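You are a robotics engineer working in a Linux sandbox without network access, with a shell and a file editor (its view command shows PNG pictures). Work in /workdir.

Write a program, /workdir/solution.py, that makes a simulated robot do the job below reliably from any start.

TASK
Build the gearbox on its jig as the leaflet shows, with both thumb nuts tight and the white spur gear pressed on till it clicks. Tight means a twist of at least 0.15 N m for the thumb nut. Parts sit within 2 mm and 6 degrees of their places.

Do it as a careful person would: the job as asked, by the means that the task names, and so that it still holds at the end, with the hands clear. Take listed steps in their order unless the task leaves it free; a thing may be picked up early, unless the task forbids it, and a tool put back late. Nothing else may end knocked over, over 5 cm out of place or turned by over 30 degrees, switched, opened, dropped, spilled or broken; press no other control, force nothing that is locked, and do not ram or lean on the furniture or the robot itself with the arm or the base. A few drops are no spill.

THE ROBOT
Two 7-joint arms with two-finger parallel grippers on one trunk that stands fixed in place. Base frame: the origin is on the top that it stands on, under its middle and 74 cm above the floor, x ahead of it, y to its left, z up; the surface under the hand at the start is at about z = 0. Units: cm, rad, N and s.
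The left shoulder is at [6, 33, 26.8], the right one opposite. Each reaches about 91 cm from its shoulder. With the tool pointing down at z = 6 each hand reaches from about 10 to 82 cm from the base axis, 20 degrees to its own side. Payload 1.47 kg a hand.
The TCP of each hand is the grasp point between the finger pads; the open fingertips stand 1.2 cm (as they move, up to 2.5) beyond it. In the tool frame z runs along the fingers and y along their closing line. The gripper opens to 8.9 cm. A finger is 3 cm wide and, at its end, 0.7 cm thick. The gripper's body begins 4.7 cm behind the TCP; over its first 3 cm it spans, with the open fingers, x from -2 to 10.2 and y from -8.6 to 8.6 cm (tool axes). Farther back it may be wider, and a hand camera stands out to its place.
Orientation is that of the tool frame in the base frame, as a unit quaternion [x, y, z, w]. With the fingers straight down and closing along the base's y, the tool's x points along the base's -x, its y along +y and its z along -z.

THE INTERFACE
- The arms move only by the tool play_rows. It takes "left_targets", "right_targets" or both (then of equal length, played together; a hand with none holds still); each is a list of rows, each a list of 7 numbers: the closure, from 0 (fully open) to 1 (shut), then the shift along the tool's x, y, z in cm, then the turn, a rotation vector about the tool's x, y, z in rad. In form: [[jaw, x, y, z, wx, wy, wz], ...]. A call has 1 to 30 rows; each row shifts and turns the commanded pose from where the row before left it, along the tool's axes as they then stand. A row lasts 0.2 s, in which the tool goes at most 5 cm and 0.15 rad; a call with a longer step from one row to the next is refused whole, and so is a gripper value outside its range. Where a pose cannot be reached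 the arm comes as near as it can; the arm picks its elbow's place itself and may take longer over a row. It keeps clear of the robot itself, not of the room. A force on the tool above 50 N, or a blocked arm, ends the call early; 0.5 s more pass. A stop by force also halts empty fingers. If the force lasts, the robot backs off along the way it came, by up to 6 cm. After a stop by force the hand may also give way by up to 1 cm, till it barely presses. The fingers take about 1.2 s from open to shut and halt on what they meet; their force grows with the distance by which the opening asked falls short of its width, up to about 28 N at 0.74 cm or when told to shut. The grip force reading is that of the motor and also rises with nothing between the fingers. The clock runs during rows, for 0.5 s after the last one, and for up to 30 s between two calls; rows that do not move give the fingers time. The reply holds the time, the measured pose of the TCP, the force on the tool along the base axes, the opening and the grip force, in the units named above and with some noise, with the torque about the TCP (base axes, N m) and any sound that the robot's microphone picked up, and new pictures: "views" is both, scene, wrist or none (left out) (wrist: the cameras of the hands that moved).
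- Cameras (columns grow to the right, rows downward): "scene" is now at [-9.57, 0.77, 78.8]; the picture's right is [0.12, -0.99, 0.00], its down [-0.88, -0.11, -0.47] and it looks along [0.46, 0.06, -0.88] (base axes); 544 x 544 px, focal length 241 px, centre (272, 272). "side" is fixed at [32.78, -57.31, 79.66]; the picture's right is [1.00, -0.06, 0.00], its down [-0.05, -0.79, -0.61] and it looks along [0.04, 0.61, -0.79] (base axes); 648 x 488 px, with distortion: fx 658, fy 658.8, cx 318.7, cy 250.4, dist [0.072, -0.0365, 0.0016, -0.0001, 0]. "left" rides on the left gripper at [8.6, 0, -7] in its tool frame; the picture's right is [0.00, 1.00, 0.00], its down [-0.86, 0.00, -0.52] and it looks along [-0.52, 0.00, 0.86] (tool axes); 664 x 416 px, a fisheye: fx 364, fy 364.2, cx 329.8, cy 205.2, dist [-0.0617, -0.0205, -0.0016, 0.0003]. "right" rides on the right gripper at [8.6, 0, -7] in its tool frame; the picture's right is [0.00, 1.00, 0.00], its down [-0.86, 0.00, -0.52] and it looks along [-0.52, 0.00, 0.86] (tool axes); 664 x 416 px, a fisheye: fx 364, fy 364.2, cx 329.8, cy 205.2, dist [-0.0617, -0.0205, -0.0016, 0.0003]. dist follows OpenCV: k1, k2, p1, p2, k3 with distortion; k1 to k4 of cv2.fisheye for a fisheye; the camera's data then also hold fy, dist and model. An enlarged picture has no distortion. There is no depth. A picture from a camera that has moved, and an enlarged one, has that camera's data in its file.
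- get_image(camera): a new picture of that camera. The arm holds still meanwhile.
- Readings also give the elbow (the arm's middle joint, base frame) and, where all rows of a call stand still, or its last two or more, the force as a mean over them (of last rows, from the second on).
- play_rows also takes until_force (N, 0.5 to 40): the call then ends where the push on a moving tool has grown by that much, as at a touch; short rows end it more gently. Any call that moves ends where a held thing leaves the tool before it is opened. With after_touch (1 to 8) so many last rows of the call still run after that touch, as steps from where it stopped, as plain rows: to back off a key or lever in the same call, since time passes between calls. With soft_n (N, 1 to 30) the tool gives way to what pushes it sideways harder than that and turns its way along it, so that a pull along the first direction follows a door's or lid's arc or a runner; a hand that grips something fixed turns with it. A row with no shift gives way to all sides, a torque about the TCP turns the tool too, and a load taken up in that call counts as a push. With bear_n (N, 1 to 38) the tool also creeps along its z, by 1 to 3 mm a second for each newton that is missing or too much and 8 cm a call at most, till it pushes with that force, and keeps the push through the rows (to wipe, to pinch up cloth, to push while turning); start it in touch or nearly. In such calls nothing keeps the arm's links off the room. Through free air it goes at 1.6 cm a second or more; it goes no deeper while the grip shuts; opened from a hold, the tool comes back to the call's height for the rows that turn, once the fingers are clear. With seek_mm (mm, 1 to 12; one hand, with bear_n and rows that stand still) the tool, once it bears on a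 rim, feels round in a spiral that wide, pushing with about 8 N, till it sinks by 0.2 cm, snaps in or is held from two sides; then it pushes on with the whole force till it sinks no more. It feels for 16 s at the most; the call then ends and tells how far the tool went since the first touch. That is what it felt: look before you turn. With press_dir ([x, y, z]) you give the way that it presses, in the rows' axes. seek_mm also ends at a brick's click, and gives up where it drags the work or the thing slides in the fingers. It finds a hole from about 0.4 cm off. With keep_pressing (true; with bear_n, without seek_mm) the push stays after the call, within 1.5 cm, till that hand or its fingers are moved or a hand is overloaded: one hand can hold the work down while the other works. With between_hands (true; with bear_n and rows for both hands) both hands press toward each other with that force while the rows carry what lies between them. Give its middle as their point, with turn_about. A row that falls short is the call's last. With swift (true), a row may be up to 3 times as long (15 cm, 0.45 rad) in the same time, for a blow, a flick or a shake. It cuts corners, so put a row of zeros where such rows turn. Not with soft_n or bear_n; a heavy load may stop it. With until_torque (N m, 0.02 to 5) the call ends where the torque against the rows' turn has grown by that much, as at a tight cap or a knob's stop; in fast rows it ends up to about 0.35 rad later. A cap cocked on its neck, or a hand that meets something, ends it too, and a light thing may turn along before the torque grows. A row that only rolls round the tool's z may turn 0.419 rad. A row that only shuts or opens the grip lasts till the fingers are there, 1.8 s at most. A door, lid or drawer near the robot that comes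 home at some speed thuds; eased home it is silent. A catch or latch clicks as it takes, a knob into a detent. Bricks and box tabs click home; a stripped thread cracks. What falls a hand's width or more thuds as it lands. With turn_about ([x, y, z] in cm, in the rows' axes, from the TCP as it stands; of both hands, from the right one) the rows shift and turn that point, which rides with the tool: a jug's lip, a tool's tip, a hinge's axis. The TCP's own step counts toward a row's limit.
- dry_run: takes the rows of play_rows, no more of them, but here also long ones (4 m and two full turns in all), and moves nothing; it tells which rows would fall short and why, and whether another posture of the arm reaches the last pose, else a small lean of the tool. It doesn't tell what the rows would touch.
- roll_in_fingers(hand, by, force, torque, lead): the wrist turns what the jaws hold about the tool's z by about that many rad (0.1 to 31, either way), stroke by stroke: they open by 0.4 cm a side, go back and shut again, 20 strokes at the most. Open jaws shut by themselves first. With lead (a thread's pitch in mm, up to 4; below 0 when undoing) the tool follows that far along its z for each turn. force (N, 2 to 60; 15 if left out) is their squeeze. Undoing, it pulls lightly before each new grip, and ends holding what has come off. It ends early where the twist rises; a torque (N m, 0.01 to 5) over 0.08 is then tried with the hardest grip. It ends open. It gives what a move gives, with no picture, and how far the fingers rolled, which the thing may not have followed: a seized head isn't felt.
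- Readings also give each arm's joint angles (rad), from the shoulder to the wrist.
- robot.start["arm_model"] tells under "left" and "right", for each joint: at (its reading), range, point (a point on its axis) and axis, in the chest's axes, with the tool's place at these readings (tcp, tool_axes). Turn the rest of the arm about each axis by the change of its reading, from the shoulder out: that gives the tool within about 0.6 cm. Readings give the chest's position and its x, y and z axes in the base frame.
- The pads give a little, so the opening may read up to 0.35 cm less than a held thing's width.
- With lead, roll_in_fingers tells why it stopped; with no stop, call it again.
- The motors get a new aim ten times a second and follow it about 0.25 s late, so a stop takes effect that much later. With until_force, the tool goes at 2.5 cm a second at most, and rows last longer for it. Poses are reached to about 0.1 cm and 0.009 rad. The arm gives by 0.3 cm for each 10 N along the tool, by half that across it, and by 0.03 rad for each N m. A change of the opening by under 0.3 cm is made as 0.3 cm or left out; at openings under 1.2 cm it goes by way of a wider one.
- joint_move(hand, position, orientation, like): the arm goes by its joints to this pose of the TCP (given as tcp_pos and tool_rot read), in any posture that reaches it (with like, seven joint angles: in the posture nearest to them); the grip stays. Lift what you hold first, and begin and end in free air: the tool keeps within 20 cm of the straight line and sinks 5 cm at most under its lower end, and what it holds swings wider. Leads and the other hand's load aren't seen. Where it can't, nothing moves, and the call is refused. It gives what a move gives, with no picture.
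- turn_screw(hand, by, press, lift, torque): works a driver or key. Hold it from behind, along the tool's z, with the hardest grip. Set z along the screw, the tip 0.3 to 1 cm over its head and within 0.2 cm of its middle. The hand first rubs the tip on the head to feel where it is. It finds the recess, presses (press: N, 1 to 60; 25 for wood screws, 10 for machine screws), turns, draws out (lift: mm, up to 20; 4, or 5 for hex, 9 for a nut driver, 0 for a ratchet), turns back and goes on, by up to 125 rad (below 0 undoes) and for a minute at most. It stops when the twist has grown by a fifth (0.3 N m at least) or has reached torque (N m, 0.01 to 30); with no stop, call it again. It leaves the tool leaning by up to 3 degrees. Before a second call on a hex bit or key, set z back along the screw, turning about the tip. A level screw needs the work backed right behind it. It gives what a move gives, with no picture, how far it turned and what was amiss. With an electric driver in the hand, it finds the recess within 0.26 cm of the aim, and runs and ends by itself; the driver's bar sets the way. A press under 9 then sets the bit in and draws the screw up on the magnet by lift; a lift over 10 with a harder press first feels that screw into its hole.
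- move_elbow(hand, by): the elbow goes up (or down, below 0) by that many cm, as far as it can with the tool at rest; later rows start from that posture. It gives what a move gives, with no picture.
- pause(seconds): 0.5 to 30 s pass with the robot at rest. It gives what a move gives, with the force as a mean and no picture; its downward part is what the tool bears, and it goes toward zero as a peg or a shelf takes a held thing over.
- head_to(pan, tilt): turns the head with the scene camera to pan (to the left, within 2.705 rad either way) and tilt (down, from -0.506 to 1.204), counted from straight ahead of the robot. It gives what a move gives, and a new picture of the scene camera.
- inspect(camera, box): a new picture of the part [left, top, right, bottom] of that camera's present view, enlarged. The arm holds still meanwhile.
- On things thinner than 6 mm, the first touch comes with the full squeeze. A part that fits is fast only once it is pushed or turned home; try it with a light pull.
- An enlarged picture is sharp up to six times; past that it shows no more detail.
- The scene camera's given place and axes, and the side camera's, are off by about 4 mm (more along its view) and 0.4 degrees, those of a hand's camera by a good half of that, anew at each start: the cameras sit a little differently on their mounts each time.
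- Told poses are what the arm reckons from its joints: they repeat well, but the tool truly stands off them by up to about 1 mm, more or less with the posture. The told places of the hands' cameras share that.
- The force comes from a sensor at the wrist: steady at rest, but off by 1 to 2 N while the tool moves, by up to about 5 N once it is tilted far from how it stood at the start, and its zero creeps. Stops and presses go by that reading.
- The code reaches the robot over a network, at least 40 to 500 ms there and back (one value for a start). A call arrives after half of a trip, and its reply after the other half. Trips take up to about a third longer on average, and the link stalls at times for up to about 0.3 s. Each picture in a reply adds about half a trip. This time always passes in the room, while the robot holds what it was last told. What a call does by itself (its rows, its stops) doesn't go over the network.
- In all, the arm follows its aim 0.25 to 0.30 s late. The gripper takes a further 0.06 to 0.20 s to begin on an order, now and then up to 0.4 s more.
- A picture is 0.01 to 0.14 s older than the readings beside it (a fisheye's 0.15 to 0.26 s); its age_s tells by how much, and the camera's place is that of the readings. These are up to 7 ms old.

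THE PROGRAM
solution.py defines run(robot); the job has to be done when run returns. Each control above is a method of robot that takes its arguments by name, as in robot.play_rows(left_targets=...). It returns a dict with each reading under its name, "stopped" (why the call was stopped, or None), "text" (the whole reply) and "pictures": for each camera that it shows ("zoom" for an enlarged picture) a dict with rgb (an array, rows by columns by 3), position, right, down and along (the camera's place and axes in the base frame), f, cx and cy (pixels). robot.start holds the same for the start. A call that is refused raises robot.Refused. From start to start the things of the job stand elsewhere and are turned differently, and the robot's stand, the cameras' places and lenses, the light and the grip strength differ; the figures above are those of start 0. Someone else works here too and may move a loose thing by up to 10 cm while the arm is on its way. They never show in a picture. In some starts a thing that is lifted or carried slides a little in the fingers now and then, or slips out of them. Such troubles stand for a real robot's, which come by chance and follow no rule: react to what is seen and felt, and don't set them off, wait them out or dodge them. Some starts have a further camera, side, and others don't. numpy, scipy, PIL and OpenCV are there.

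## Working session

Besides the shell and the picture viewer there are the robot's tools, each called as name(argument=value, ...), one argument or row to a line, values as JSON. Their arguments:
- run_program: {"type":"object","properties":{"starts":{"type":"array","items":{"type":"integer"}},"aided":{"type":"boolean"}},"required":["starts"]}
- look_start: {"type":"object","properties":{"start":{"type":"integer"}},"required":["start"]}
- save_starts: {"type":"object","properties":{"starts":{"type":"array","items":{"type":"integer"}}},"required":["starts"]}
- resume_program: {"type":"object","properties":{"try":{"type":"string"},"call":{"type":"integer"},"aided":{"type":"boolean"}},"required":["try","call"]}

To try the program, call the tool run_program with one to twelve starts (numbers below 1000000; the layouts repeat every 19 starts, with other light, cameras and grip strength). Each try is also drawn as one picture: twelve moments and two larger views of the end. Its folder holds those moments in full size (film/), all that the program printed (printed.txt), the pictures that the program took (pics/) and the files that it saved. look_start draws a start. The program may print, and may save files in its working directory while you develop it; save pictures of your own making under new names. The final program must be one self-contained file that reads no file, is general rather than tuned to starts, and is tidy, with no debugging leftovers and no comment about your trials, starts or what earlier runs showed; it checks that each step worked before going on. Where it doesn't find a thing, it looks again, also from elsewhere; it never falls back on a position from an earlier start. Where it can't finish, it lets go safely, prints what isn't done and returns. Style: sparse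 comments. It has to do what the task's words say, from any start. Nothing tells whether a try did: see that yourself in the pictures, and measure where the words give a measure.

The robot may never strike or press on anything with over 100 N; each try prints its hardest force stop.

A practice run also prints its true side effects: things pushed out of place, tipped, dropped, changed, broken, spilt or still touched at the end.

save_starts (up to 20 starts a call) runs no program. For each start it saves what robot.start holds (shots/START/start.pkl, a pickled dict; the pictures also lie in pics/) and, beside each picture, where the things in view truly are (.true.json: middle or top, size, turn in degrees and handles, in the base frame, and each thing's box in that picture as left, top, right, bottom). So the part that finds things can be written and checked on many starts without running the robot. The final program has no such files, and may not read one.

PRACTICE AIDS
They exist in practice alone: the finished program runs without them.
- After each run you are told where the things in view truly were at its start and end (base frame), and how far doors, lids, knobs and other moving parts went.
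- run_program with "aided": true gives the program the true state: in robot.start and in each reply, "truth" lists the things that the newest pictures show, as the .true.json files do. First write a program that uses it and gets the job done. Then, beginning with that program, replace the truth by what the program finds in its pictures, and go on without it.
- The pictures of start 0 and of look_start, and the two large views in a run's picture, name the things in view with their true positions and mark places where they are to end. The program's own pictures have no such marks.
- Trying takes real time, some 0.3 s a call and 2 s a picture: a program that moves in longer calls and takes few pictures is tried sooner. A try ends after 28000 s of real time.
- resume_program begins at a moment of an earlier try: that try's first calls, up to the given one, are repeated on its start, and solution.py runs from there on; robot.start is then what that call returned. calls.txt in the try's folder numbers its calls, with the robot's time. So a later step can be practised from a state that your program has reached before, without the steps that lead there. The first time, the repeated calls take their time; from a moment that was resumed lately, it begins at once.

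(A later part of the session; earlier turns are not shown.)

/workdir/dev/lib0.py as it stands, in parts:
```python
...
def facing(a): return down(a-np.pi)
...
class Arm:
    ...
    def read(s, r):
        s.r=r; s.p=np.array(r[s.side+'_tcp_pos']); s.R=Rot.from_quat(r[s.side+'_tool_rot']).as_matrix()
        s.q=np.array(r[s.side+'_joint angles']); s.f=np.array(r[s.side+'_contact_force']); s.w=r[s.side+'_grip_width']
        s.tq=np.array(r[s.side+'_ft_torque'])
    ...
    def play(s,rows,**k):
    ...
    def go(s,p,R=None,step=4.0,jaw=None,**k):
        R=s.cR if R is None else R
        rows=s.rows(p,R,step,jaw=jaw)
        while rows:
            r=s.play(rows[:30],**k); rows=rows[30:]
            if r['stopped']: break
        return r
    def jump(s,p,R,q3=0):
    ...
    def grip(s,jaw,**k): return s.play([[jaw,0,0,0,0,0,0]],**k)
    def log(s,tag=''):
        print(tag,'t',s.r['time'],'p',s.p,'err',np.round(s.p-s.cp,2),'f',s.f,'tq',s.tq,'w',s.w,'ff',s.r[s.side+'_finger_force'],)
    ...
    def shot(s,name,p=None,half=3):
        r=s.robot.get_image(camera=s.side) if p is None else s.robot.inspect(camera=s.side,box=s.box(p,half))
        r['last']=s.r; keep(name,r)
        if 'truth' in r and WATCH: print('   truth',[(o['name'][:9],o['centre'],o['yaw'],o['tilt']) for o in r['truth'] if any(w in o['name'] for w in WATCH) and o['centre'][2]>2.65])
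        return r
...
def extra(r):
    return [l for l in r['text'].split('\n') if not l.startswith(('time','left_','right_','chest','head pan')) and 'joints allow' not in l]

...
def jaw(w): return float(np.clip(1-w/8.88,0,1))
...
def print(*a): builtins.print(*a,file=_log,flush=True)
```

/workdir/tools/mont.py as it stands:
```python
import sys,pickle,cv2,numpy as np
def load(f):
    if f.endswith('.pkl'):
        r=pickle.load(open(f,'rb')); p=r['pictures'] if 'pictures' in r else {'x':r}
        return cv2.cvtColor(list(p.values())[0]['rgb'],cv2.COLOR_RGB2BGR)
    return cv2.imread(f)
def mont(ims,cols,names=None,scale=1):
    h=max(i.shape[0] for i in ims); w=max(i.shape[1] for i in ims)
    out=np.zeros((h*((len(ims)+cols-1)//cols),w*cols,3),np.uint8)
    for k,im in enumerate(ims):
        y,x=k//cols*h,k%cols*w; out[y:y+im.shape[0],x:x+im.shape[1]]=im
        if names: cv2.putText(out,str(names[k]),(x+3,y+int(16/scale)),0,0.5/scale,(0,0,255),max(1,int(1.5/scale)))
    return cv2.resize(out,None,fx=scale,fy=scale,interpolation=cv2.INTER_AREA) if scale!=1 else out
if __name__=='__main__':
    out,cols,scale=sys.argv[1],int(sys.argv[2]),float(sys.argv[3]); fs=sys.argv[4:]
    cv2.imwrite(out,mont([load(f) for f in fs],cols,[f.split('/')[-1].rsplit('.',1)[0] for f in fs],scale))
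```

```bash
cd /workdir; d=$(ls -d runs/* | tail -1); echo $d; cut -c1-200 $d/log.txt; python3 tools/mont.py view/a.png 4 0.6 $d/g[012][a-e].pkl
```

```text
runs/008_start0
at t 92.2 p [20.32  3.3   5.59] err [-0.01  0.   -0.01] f [ 0.2 -0.3 -0.3] tq [0.03 0.03 0.  ] w 2.15 ff 0.0
   truth []
grip t 94.0 p [20.32  3.3   5.64] err [-0.01  0.    0.04] f [-0.2 -0.3  0.1] tq [ 0.04 -0.02  0.  ] w 0.76 ff 27.8
up t 95.2 p [20.35  3.36 14.54] err [0.02 0.06 0.04] f [-0.6  0.  -0.5] tq [ 0.01 -0.1   0.  ] w 0.76 ff 28.0
over t 97.8 p [29.59  2.42  9.34] err [0.09 0.04 0.04] f [-0.2 -0.5  0.1] tq [ 0.08 -0.03  0.  ] w 0.76 ff 27.8
   truth [('output ge', [29.6, 2.3, 5.8], -2.0, 0)]
  >> ['stopped in row 16 (right hand): force']
down t 102.0 p [29.49  2.41  8.13] err [0. 0. 0.] f [-0.4  0.2  0.6] tq [ 0.06 -0.03  0.  ] w 0.76 ff 27.9
   truth [('output ge', [29.5, 2.4, 4.6], -2.0, 0)]
open t 103.5 p [29.49  2.41  8.13] err [0. 0. 0.] f [-0.2 -0.3  0.2] tq [ 0.04 -0.04  0.01] w 2.24 ff 0.0
   truth [('output ge', [29.5, 2.4, 4.6], -2.0, 0)]
at t 108.8 p [37.25 -3.71  5.6 ] err [ 0.05 -0.01  0.  ] f [-0.4 -0.3  0.1] tq [ 0.04 -0.07  0.01] w 2.24 ff 0.1
   truth [('output ge', [29.5, 2.4, 4.6], -2.0, 0)]
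grip t 110.5 p [37.23 -3.73  5.58] err [ 0.03 -0.03 -0.02] f [-0.3 -0.5  0. ] tq [ 0.06 -0.05  0.  ] w 0.76 ff 28.6
up t 111.8 p [37.21 -3.8  14.46] err [ 0.01 -0.1  -0.04] f [-0.5 -0.5 -0.6] tq [ 0.07 -0.07  0.  ] w 0.76 ff 27.7
over t 114.4 p [29.55  5.92  9.28] err [ 0.05 -0.06 -0.02] f [ 0.  -0.8 -0.7] tq [0.1  0.02 0.  ] w 0.76 ff 28.1
   truth [('output ge', [29.5, 2.4, 4.6], -2.0, 0), ('idler gea', [29.5, 5.9, 5.8], 74.0, 0)]
  >> ['stopped in row 17 (right hand): force']
down t 118.7 p [29.55  5.96  8.06] err [0. 0. 0.] f [-0.3 -0.3  0.4] tq [ 0.06 -0.05  0.01] w 0.76 ff 28.3
   truth [('output ge', [29.5, 2.4, 4.6], -1.0, 0), ('idler gea', [29.6, 6.0, 4.6], 74.0, 0)]
open t 120.2 p [29.55  5.96  8.05] err [ 0.    0.   -0.01] f [-0.3 -0.4  0. ] tq [ 0.05 -0.03  0.  ] w 2.15 ff 0.0
   truth [('output ge', [29.5, 2.4, 4.6], -1.0, 0), ('idler gea', [29.5, 6.0, 4.6], 74.0, 0)]
at t 125.7 p [37.47 17.85  6.04] err [ 0.07 -0.05  0.04] f [-0.5 -0.6  0.2] tq [ 0.09 -0.07  0.  ] w 2.15 ff 0.1
   truth [('output ge', [29.5, 2.4, 4.6], -1.0, 0), ('idler gea', [29.5, 6.0, 4.6], 74.0, 0)]
grip t 127.5 p [37.47 17.82  5.99] err [ 0.07 -0.08 -0.01] f [-0.5 -0.7  0.2] tq [ 0.1  -0.05 -0.01] w 0.76 ff 28.3
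up t 128.8 p [37.42 17.77 14.44] err [ 0.02 -0.13 -0.06] f [-0.2 -0.6 -0.6] tq [ 0.08 -0.02  0.  ] w 0.76 ff 27.3
over t 131.3 p [29.54  9.59  9.69] err [ 0.04  0.01 -0.01] f [-0.2 -0.3 -0.6] tq [ 0.04 -0.03  0.01] w 0.76 ff 27.9
   truth [('output ge', [29.5, 2.4, 4.6], -1.0, 0), ('idler gea', [29.5, 6.0, 4.6], 74.0, 0), ('input gea', [29.5, 9.6, 6.3], -68.0, 0)]
  >> ['stopped in row 16 (right hand): force']
down t 135.4 p [29.56  9.55  8.51] err [0. 0. 0.] f [-0.3 -0.2  0.5] tq [ 0.05 -0.03  0.  ] w 0.76 ff 28.5
   truth [('output ge', [29.5, 2.4, 4.6], -1.0, 0), ('idler gea', [29.6, 6.0, 4.6], 72.0, 0), ('input gea', [29.6, 9.6, 5.1], -68.0, 0)]
open t 137.0 p [29.55  9.55  8.5 ] err [-0.01  0.   -0.01] f [-0.4 -0.3  0.5] tq [ 0.04 -0.05  0.  ] w 2.24 ff 0.0
   truth [('output ge', [29.5, 2.4, 4.6], -1.0, 0), ('idler gea', [29.6, 6.0, 4.6], 72.0, 0), ('input gea', [29.5, 9.6, 5.1], -68.0, 0)]
```

View /workdir/view/a.png

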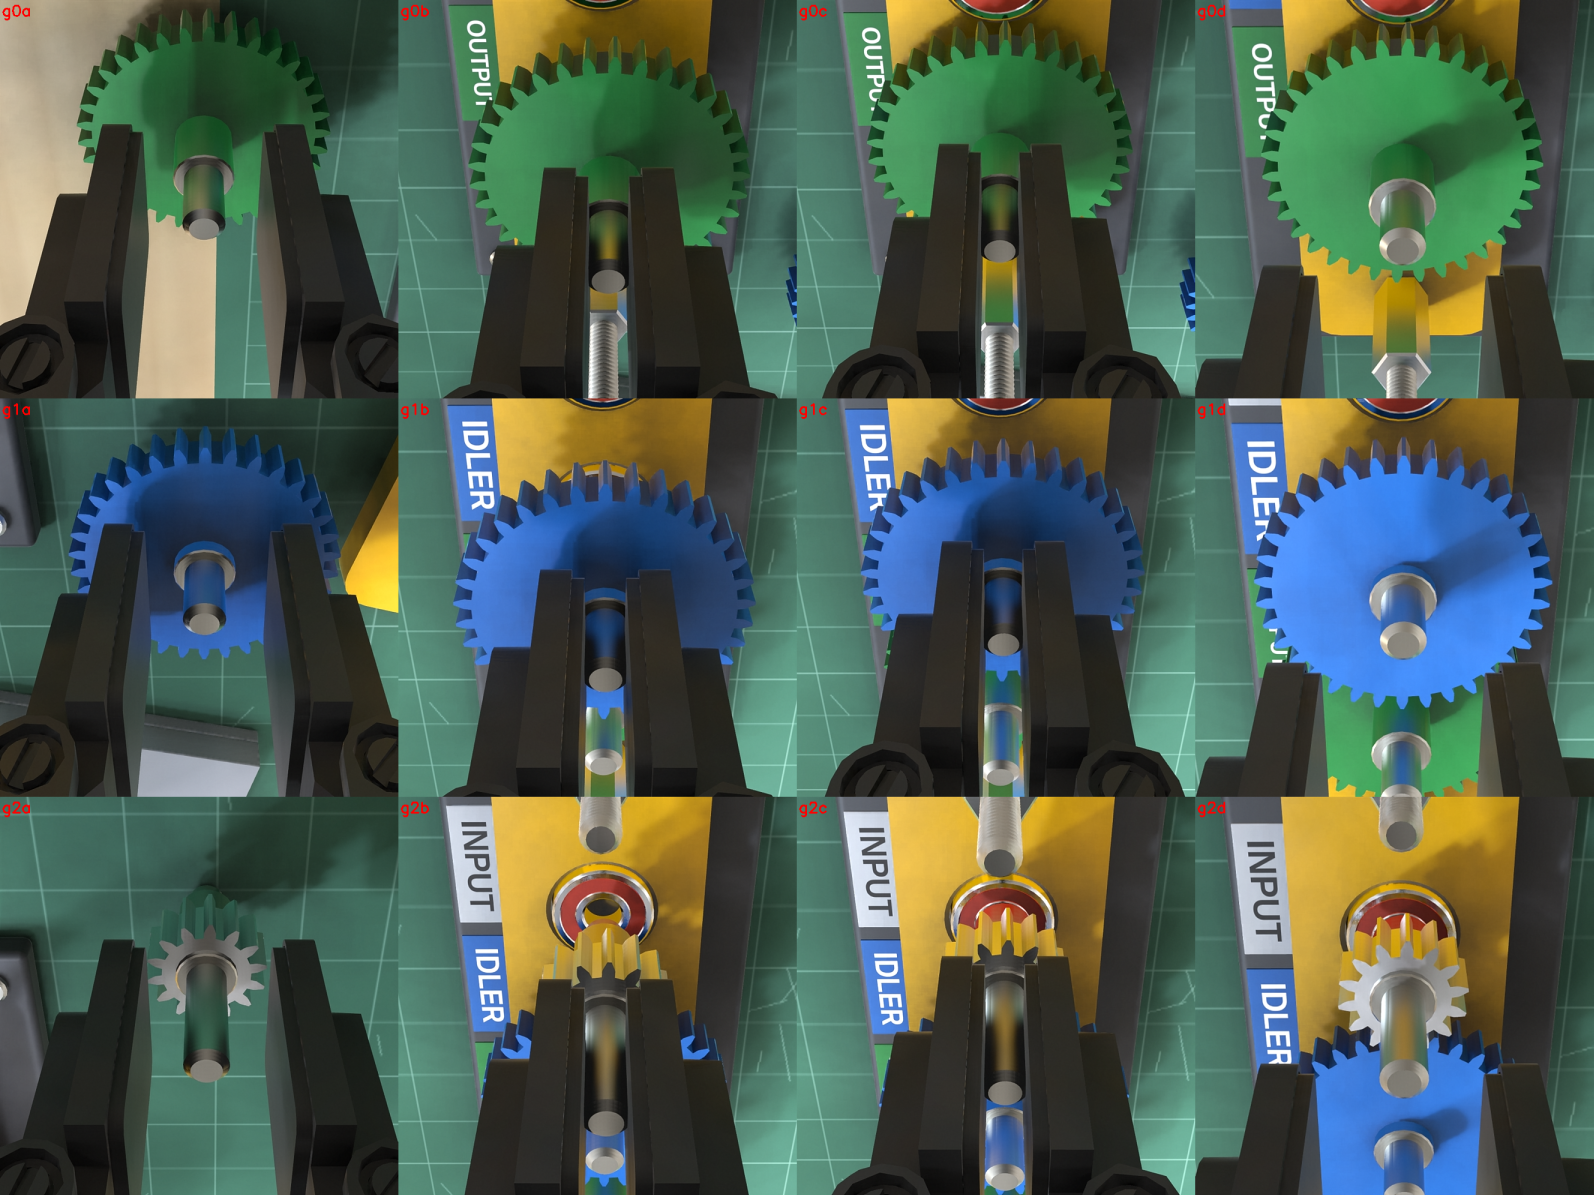

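```bash
cd /workdir; cat > dev/e5.py <<'E'
J=np.array([29.5,5.98]); pi=np.pi
WATCH=['plate']
def run(robot):
    a=Arm(robot,'right'); a.jaw=jaw(a.w)
    R=facing(pi/2); b=(44.8,1.7)
    a.go([*b,13],facing(np.radians(74)),jaw=jaw(5.6)); a.go([*b,5]); a.go([*b,2.6]); a.log('at'); a.shot('p0',[*b,1],7)
    a.grip(1); a.log('grip'); a.go([*b,13]); a.log('up'); a.go([*J,13],R); a.go([*J,11]); a.shot('p1',[*J,8],7)
    a.go([*J,7.6],step=0.1,until_force=3); a.log('down'); a.shot('p2',[*J,6],7)
    a.grip(jaw(5.6)); a.go([*J,13]); a.shot('p3',[*J,6],7)
    WATCH[:]=['bearing']
    for k,b in enumerate([(19.7,23.7),(24.4,24.9),(29.1,26.0)]):
        a.go([*b,13],R,jaw=jaw(3.2)); a.go([*b,4.12]); a.grip(1); a.go([*b,13])
        t=J+[0,3.6*(k-1)]
        a.go([*t,13]); a.go([*t,11]); a.log('over'); a.shot(f'b{k}b',[*t,7.7],3)
        a.go([*t,8.5],step=0.1,until_force=3); a.log('down')
        a.grip(jaw(3.2)); a.go([*t,13]); a.shot(f'b{k}d',[*t,6.5],3)
    WATCH[:]=['nut','spur']
    b=(44.9,17.2); t=J+[0,7.6]
    a.go([*b,13],R); a.go([*b,2.8]); a.grip(1); a.log('grip'); a.go([*b,13]); a.go([*t,13]); a.go([*t,11]); a.shot('n0',[*t,8],3)
    a.go([*t,8.5],step=0.1,until_force=3); a.log('down'); a.shot('n1',[*t,8],3)
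    for i in range(4):
        r=robot.roll_in_fingers(hand='right',by=25,force=15,torque=0.2,lead=1.0); a.read(r); print(extra(r), r['stopped']); a.log('roll'); print(a.q); a.shot(f'n{2+i}',[*t,7],3)
        if 'twist' in r['text'] and 'no ' not in r['text']: break
E
cat dev/lib0.py dev/e5.py > solution.py; tail -1 runs/008_start0/calls.txt
```

```text
116 139.0 s play_rows
```

resume_program(
  try="008_start0",
  call=116,
  aided=true,
)

```text
start 0: the program ran to its end; ended at 379 s after 63 calls; force stops 0; side effects: none; picture: runs/009_start0/film.png
truly, at the start (base frame, cm): gearbox bearing middle [19.7, 23.8, 1.7], turned -77.0 degrees; gearbox bearing middle [24.4, 24.9, 1.7], turned -77.0 degrees; gearbox bearing middle [29.0, 26.0, 1.7], turned -77.0 degrees; gearbox bearing middle [20.8, 19.1, 1.7], turned -77.0 degrees; gearbox bearing middle [25.5, 20.2, 1.7], turned -77.0 degrees; gearbox bearing middle [30.2, 21.3, 1.7], turned -77.0 degrees; output gear middle [20.3, 3.3, 2.1], turned -2.0 degrees; idler gear middle [37.2, -3.7, 2.1], turned 74.0 degrees; input gear middle [37.4, 17.9, 2.6], turned -68.0 degrees; top plate middle [44.8, 1.7, 0.5], turned -106.0 degrees; thumb nut middle [44.9, 17.2, 0.6], turned -42.0 degrees; thumb nut middle [41.0, -20.5, 0.6], turned -2.0 degrees; spur gear middle [39.1, -19.0, 2.0], turned 19.0 degrees; gear block middle [30.8, -17.2, 0.6], turned -104.0 degrees; bearing board middle [24.9, 22.5, 0.8], turned -77.0 degrees; gearbox leaflet middle [62.4, 14.7, 13.3], turned -88.0 degrees
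truly, at the end (base frame, cm): gearbox bearing middle [29.5, 2.4, 6.2], turned -77.0 degrees; gearbox bearing middle [29.5, 6.0, 6.2], turned -76.0 degrees; gearbox bearing middle [29.5, 9.6, 6.2], turned -77.0 degrees; gearbox bearing middle [29.5, 6.0, 2.8], turned -78.0 degrees; gearbox bearing middle [29.5, 2.4, 2.8], turned -77.0 degrees; gearbox bearing middle [29.5, 9.6, 2.8], turned -75.0 degrees; output gear middle [29.5, 2.4, 4.6], turned 0.0 degrees; idler gear middle [29.5, 6.0, 4.6], turned 71.0 degrees; input gear middle [29.5, 9.6, 5.1], turned -68.0 degrees; top plate middle [29.5, 6.0, 5.9], turned -90.0 degrees; thumb nut middle [29.5, 13.6, 6.9], turned -55.0 degrees; thumb nut middle [41.0, -20.5, 0.6], turned -2.0 degrees; spur gear middle [39.1, -19.0, 2.0], turned 19.0 degrees; bearing board middle [25.0, 22.4, 0.8], turned -76.0 degrees; gearbox leaflet middle [62.4, 14.7, 13.3], turned -88.0 degrees; gear block middle [30.8, -17.2, 0.6], turned -104.0 degrees
```

```bash
cd /workdir; d=$(ls -d runs/* | tail -1); echo $d; cut -c1-400 $d/log.txt | grep -v "gearbox b"; python3 tools/mont.py view/a.png 5 0.55 $d/p?.pkl $d/b[02]?.pkl $d/n?.pkl
```

```text
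runs/009_start0
at t 142.9 p [44.82  1.8   2.64] err [0.02 0.1  0.04] f [-0.3 -0.1  0.2] tq [ 0.02 -0.05  0.  ] w 5.64 ff 0.3
   truth []
grip t 145.2 p [44.78  1.77  2.64] err [-0.02  0.07  0.04] f [-0.2 -0.3  0.4] tq [ 0.12 -0.05 -0.01] w 4.39 ff 27.6
up t 146.4 p [44.72  1.63 13.01] err [-0.08 -0.07  0.01] f [-0.2 -0.7 -0.9] tq [ 0.1  -0.03  0.  ] w 4.39 ff 27.3
   truth [('top plate', [29.5, 6.0, 8.8], -90.0, 0)]
  >> ['stopped in row 3 (right hand): force']
down t 157.1 p [29.49  6.01  8.1 ] err [0. 0. 0.] f [-0.4 -0.2  1. ] tq [-0.07 -0.04  0.  ] w 4.39 ff 27.2
   truth [('top plate', [29.5, 5.9, 5.9], -90.0, 0)]
   truth [('top plate', [29.5, 5.9, 5.9], -90.0, 0)]
over t 168.8 p [29.47  2.4  11.02] err [-0.03  0.02  0.02] f [-0.6 -0.5 -0.1] tq [ 0.08 -0.09  0.01] w 2.21 ff 27.9
  >> ['stopped in row 22 (right hand): force']
down t 174.1 p [29.53  2.41  9.04] err [0. 0. 0.] f [-0.9 -0.4  0.3] tq [ 0.01 -0.1   0.01] w 2.21 ff 27.8
over t 185.7 p [29.46  5.94 11.06] err [-0.04 -0.04  0.06] f [-0.1 -0.5 -0.1] tq [ 0.08 -0.02  0.  ] w 2.21 ff 28.1
  >> ['stopped in row 24 (right hand): force']
down t 191.5 p [29.48  5.98  8.85] err [0. 0. 0.] f [-0.5 -0.7  0.6] tq [ 0.06 -0.06  0.01] w 2.21 ff 28.0
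over t 202.7 p [29.5   9.63 11.05] err [0.   0.05 0.05] f [-0.6 -0.3 -0.1] tq [ 0.05 -0.09  0.02] w 2.21 ff 28.0
  >> ['stopped in row 24 (right hand): force']
down t 208.5 p [29.5   9.64  8.86] err [0. 0. 0.] f [-0.7 -0.6  0. ] tq [ 0.09 -0.09  0.01] w 2.21 ff 28.1
grip t 215.6 p [44.83 17.16  2.81] err [-0.07 -0.04  0.01] f [-0.5 -0.4  0.2] tq [ 0.05 -0.06  0.01] w 2.01 ff 27.7
   truth [('thumb nut', [29.5, 13.5, 8.7], -42.0, 0)]
  >> ['stopped in row 13 (right hand): force']
down t 223.0 p [29.5  13.56  9.78] err [0. 0. 0.] f [-0.1  0.1  0.4] tq [ 0.05 -0.04  0.02] w 2.01 ff 27.5
   truth [('thumb nut', [29.5, 13.6, 7.5], -43.0, 0)]
['fingers rolled: 19.024', 'strokes: 7'] None
roll t 285.3 p [29.49 13.58  9.43] err [-0.01  0.02 -0.35] f [-0.2 -0.1 -0.2] tq [ 0.01 -0.02  0.01] w 3.07 ff 0.0
[ 1.089  0.344  0.016  2.002 -0.009  0.803  2.876]
   truth [('thumb nut', [29.5, 13.6, 7.2], -53.0, 0)]
['fingers rolled: 15.533', 'strokes: 6'] None
roll t 345.0 p [29.49 13.56  9.26] err [-0.01  0.   -0.52] f [-0.4 -0.4  0. ] tq [ 0.07 -0.06  0.01] w 3.07 ff 0.1
[ 1.066  0.339  0.04   2.021 -0.017  0.773  2.712]
   truth [('thumb nut', [29.5, 13.6, 7.0], 137.0, 0)]
['fingers rolled: 3.194', 'strokes: 4', 'stopped: the twist at the wrist rose to the torque asked for'] the twist at the wrist rose to the torque asked for
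roll t 378.5 p [29.51 13.6   9.24] err [ 0.01  0.04 -0.54] f [-0.1 -0.5  0.2] tq [0.09 0.   0.01] w 3.07 ff 0.0
[ 0.721  0.374  0.405  2.007 -0.199  0.796  0.463]
   truth [('thumb nut', [29.5, 13.6, 6.9], -55.0, 0)]
```

View /workdir/view/a.png

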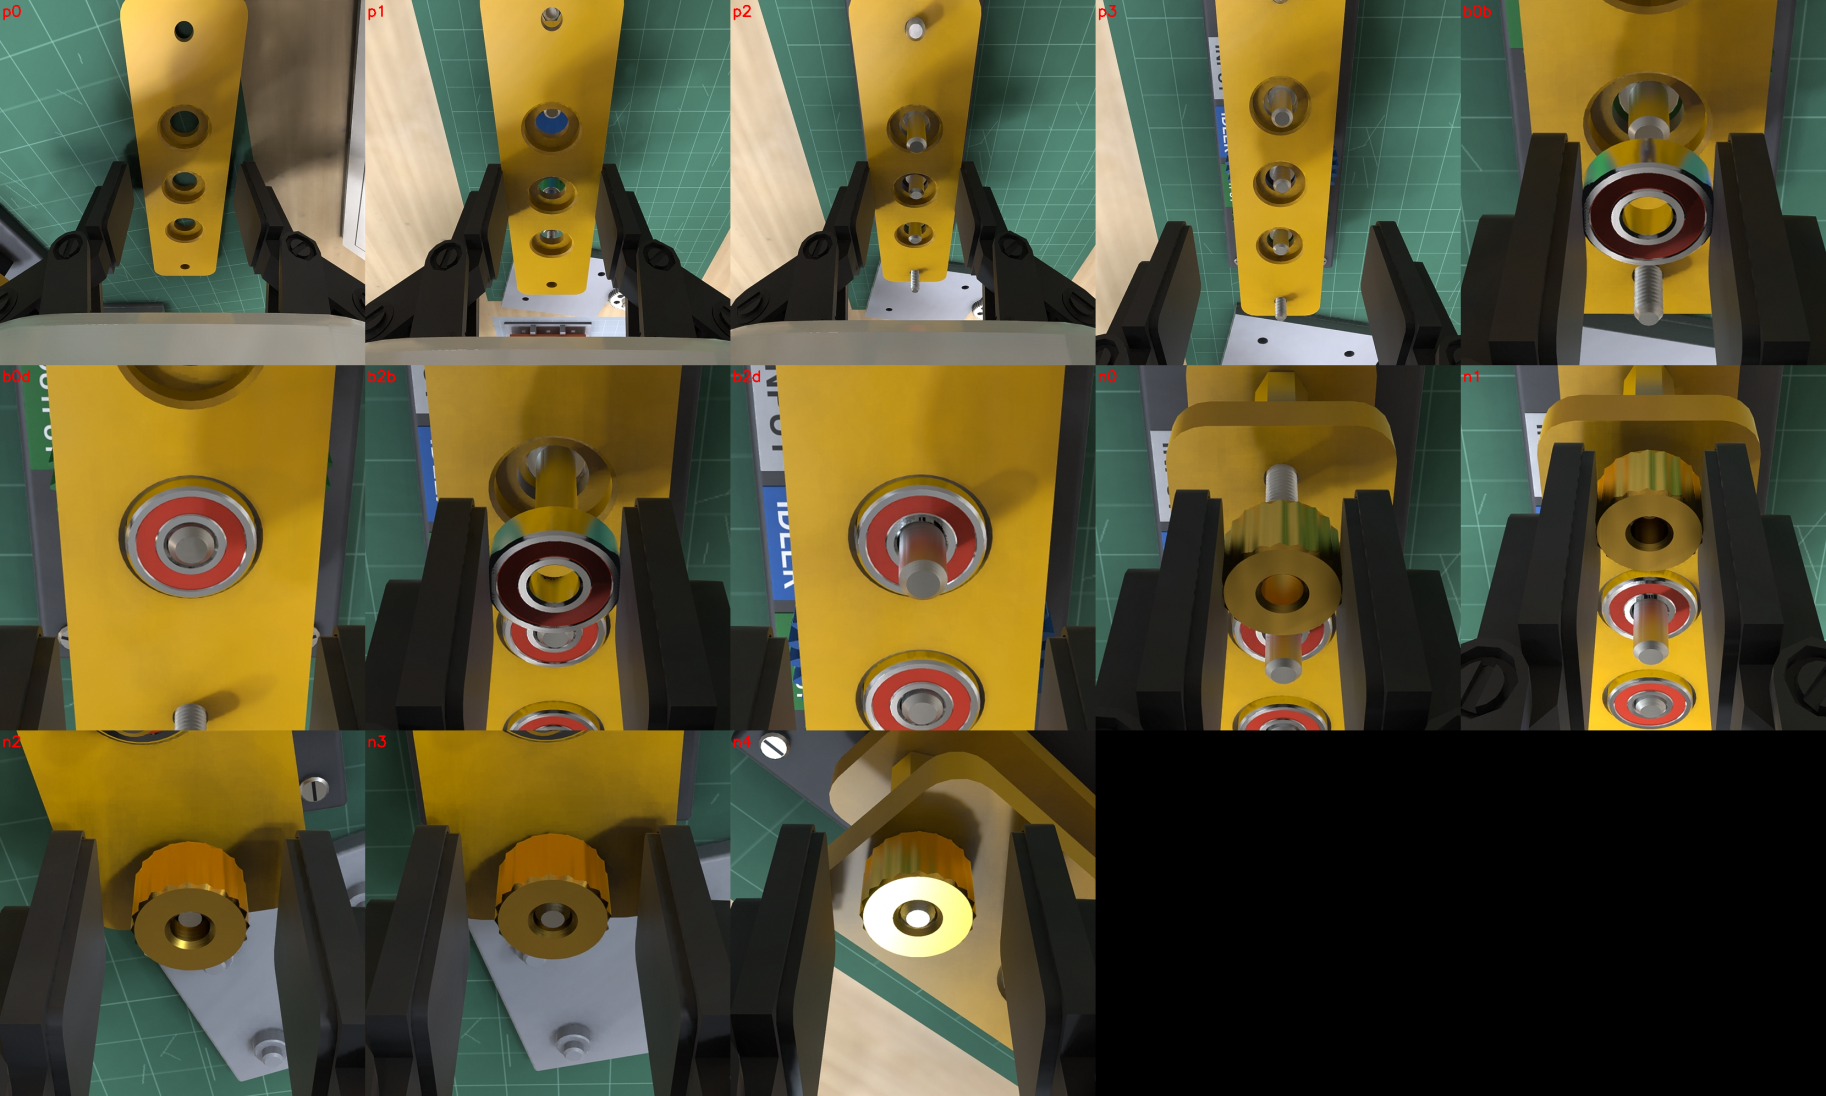

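```bash
cd /workdir; tail -3 runs/009_start0/calls.txt; grep -B3 -A3 "gearbox b" runs/009_start0/log.txt | grep "gearbox b" | cut -c1-150 | head -3; python3 -c "
import pickle
print(pickle.load(open('runs/009_start0/n4.pkl','rb'))['last']['text'])"
```

```text
177 345.2 s inspect
178 378.5 s roll_in_fingers
179 378.7 s inspect
   truth [('gearbox b', [29.5, 2.4, 8.5], -76.0, 0), ('gearbox b', [29.5, 6.0, 2.7], -78.0, 0), ('gearbox b', [29.5, 2.4, 2.8], -77.0, 0), ('gearbox b
   truth [('gearbox b', [29.5, 2.4, 6.2], -77.0, 0), ('gearbox b', [29.5, 6.0, 2.8], -78.0, 0), ('gearbox b', [29.5, 2.4, 2.8], -77.0, 0), ('gearbox b
   truth [('gearbox b', [29.5, 2.4, 6.2], -77.0, 0), ('gearbox b', [29.5, 5.9, 8.5], -76.0, 0), ('gearbox b', [29.5, 6.0, 2.8], -78.0, 0), ('gearbox b
time: 378.5
left_tcp_pos: [19.99, 31.02, 51.97]
left_tool_rot: [0.995, -0.1, 0.0, 0.002]
left_contact_force: [0.3, -0.2, 0.1]
left_mean force: [0.28, -0.19, 0.1]
left_ft_torque: [0.06, 0.05, 0.03]
left_grip_width: 8.88
left_finger_force: 0.1
left_joint angles: [0.145, -0.801, -0.003, 1.775, 0.002, 2.169, -0.056]
left_elbow: [-11.2, 35.5, 51.01]
right_tcp_pos: [29.51, 13.6, 9.24]
right_tool_rot: [0.925, 0.38, 0.0, -0.002]
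right_contact_force: [-0.1, -0.5, 0.2]
right_mean force: [-0.18, -0.6, 0.13]
right_ft_torque: [0.09, 0.0, 0.01]
right_grip_width: 3.07
right_finger_force: 0.0
right_joint angles: [0.721, 0.374, 0.405, 2.007, -0.199, 0.796, 0.463]
right_elbow: [15.99, -21.41, 52.3]
chest position: [0.0, -0.02, 26.8]
chest axes: [[1.0, 0.0, 0.0], [0.0, 1.0, 0.0], [0.0, 0.0, 1.0]]
head pan, tilt: [0.12, 1.084]
fingers rolled: 3.194
strokes: 4
stopped: the twist at the wrist rose to the torque asked for
```

```bash
cd /workdir; cat > dev/e6.py <<'E'
J=np.array([29.5,5.98]); pi=np.pi
WATCH=['spur','nut']
def run(robot):
    a=Arm(robot,'right'); a.jaw=jaw(a.w); t0=time.time()
    a.grip(1); a.log('grip')
    for lim in (0.1,0.2,0.3):
        R0=a.R.copy()
        a.play([[1,0,0,0,0,0,0.02]]*15,until_torque=lim); a.log('tq'); print(Rot.from_matrix(R0.T@a.R).as_rotvec())
        a.read(robot.pause(seconds=0.5)); a.log('tq')
    a.grip(jaw(3.2)); a.cp,a.cR=a.p.copy(),a.R.copy(); a.go(a.p+[0,0,5]); a.shot('n',[29.5,13.6,7],3)
    R=facing(pi/2); b=(39.1,-19.0); t=J+[0,3.6]
    a.jump([*b,13],R); a.go([*b,4.45]); a.shot('s0',[*b,2],3.5); a.grip(1); a.log('grip'); a.go([*b,13]); a.go([*t,13]); a.go([*t,11.3]); a.shot('s1',[*t,8],3.5)
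    a.go([*t,9.0],step=0.1,until_force=3); a.log('down'); a.shot('s2',[*t,8],3.5)
    for i in range(8):
        a.play([[1,0,0,0.05,0,0,0]]*3); a.log('push'); 
        if a.f[2]>25: break
    a.shot('s3',[*t,8],3.5)
    a.go(a.p+[0,0,.5],step=0.1,until_force=a.f[2]+4); a.log('pull')
    a.grip(jaw(3.2)); a.go([*t,13]); a.shot('s4',[*t,8],3.5); print(time.time()-t0)
E
cat dev/lib0.py dev/e6.py > solution.py
```

```text
(no output)
```

resume_program(
  try="009_start0",
  call=179,
  aided=true,
)

```text
start 0: the program ran to its end; ended at 425 s after 33 calls; force stops 0; side effects: none; picture: runs/010_start0/film.png
truly, at the start (base frame, cm): gearbox bearing middle [19.7, 23.8, 1.7], turned -77.0 degrees; gearbox bearing middle [24.4, 24.9, 1.7], turned -77.0 degrees; gearbox bearing middle [29.0, 26.0, 1.7], turned -77.0 degrees; gearbox bearing middle [20.8, 19.1, 1.7], turned -77.0 degrees; gearbox bearing middle [25.5, 20.2, 1.7], turned -77.0 degrees; gearbox bearing middle [30.2, 21.3, 1.7], turned -77.0 degrees; output gear middle [20.3, 3.3, 2.1], turned -2.0 degrees; idler gear middle [37.2, -3.7, 2.1], turned 74.0 degrees; input gear middle [37.4, 17.9, 2.6], turned -68.0 degrees; top plate middle [44.8, 1.7, 0.5], turned -106.0 degrees; thumb nut middle [44.9, 17.2, 0.6], turned -42.0 degrees; thumb nut middle [41.0, -20.5, 0.6], turned -2.0 degrees; spur gear middle [39.1, -19.0, 2.0], turned 19.0 degrees; gear block middle [30.8, -17.2, 0.6], turned -104.0 degrees; bearing board middle [24.9, 22.5, 0.8], turned -77.0 degrees; gearbox leaflet middle [62.4, 14.7, 13.3], turned -88.0 degrees
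truly, at the end (base frame, cm): gearbox bearing middle [29.5, 2.4, 6.2], turned -77.0 degrees; gearbox bearing middle [29.5, 6.0, 6.2], turned -76.0 degrees; gearbox bearing middle [29.5, 9.6, 6.2], turned -80.0 degrees; output gear middle [29.5, 2.4, 4.6], turned 0.0 degrees; idler gear middle [29.5, 6.0, 4.6], turned 71.0 degrees; input gear middle [29.5, 9.6, 5.1], turned -69.0 degrees; top plate middle [29.5, 6.0, 5.9], turned -90.0 degrees; thumb nut middle [29.5, 13.6, 6.9], turned -56.0 degrees; thumb nut middle [41.0, -20.5, 0.6], turned -2.0 degrees; spur gear middle [29.5, 9.6, 7.5], turned 18.0 degrees; bearing board middle [25.0, 22.4, 0.8], turned -76.0 degrees; gear block middle [30.8, -17.2, 0.6], turned -104.0 degrees; gearbox leaflet middle [62.4, 14.7, 13.3], turned -88.0 degrees; sand board middle [29.0, -31.1, 1.7], turned 0.0 degrees
```

```bash
cd /workdir; d=$(ls -d runs/* | tail -1); echo $d; cut -c1-400 $d/log.txt | grep -v "gearbox b"; python3 tools/mont.py view/a.png 5 0.55 $d/s?.pkl
```

```text
runs/010_start0
grip t 380.1 p [29.51 13.6   9.22] err [ 0.   -0.01  0.  ] f [-0.1 -0.6  0.2] tq [ 0.1  -0.03  0.01] w 1.95 ff 27.8
  >> ['stopped in row 2 (right hand): the torque grew by the amount asked; the commanded pose is now the measured one']
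tq t 381.1 p [29.51 13.61  9.21] err [0. 0. 0.] f [0.2 0.  0.5] tq [ 0.07  0.   -0.09] w 1.95 ff 27.4
[0.         0.000004   0.00185063]
tq t 382.3 p [29.51 13.61  9.21] err [0. 0. 0.] f [0.2 0.1 0.4] tq [ 0.08  0.   -0.03] w 1.95 ff 27.9
  >> ['stopped in row 3 (right hand): the torque grew by the amount asked; the commanded pose is now the measured one']
tq t 383.4 p [29.51 13.61  9.21] err [0. 0. 0.] f [-0.5 -0.4  0.8] tq [ 0.03 -0.03 -0.06] w 1.95 ff 27.5
[-0.00001999  0.000008    0.01522419]
tq t 384.6 p [29.51 13.61  9.21] err [0. 0. 0.] f [0.  0.8 0.4] tq [ 0.01 -0.05 -0.01] w 1.95 ff 27.4
tq t 389.1 p [29.5 13.6  9.2] err [-0.01 -0.01 -0.01] f [-0.1 -0.3  0.4] tq [0.08 0.02 0.09] w 1.95 ff 28.3
[-0.0014897  -0.00241724  0.29630909]
tq t 390.2 p [29.5 13.6  9.2] err [-0.01 -0.01 -0.01] f [0.2 0.1 0.3] tq [ 0.16  0.08 -0.02] w 1.95 ff 27.9
   truth [('thumb nut', [29.5, 13.6, 6.9], -56.0, 0)]
   truth [('thumb nut', [29.5, 13.6, 6.9], -56.0, 0)]
grip t 398.7 p [ 39.12 -19.     4.45] err [ 0.02  0.   -0.  ] f [-0.4 -0.5  0.2] tq [ 0.07 -0.06  0.01] w 1.68 ff 27.7
   truth [('thumb nut', [29.5, 13.6, 6.9], -56.0, 0), ('spur gear', [29.5, 9.5, 8.8], 19.0, 0)]
  >> ['stopped in row 16 (right hand): force']
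down t 407.3 p [29.54  9.6   9.99] err [0. 0. 0.] f [-0.5 -0.3  0.9] tq [ 0.05 -0.05  0.01] w 1.68 ff 28.2
   truth [('thumb nut', [29.5, 13.6, 6.9], -56.0, 0), ('spur gear', [29.5, 9.6, 7.5], 19.0, 0)]
push t 408.9 p [29.55  9.62  9.99] err [0.01 0.02 0.15] f [-0.6 -0.6  2.9] tq [ 0.04 -0.04  0.01] w 1.68 ff 28.0
push t 410.1 p [29.54  9.63  9.98] err [0.   0.03 0.29] f [-0.5 -1.   5.5] tq [ 0.11 -0.08  0.02] w 1.68 ff 28.0
push t 411.4 p [29.57  9.65  9.98] err [0.03 0.05 0.44] f [-1.8 -1.3  8. ] tq [0.   0.03 0.01] w 1.68 ff 28.2
push t 412.7 p [29.54  9.69  9.97] err [0.   0.09 0.58] f [-1.7 -2.8 11.6] tq [-0.04  0.    0.02] w 1.68 ff 27.4
push t 414.0 p [29.53  9.71  9.96] err [-0.01  0.11  0.72] f [-2.3 -4.1 13.7] tq [-0.04  0.01  0.02] w 1.68 ff 27.9
push t 415.3 p [29.54  9.72  9.95] err [0.   0.12 0.86] f [-3.3 -4.3 17. ] tq [-0.05  0.02  0.01] w 1.68 ff 27.9
push t 416.6 p [29.54  9.73  9.94] err [0.   0.13 1.  ] f [-3.8 -5.3 19.1] tq [-0.07  0.04  0.01] w 1.68 ff 27.7
push t 417.9 p [29.56  9.76  9.89] err [0.02 0.16 1.1 ] f [-4.5 -6.1 20.8] tq [-0.11  0.    0.01] w 1.68 ff 27.7
   truth [('thumb nut', [29.5, 13.6, 6.9], -56.0, 0), ('spur gear', [29.6, 9.7, 7.5], 19.0, 2)]
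pull t 422.2 p [29.51  9.71 10.29] err [-0.05 -0.05 -0.1 ] f [-0.3 -0.5  0.1] tq [ 0.06 -0.04  0.02] w 1.68 ff 28.0
   truth [('thumb nut', [29.5, 13.6, 6.9], -56.0, 0), ('spur gear', [29.5, 9.6, 7.5], 18.0, 0)]
101.74826455116272
```

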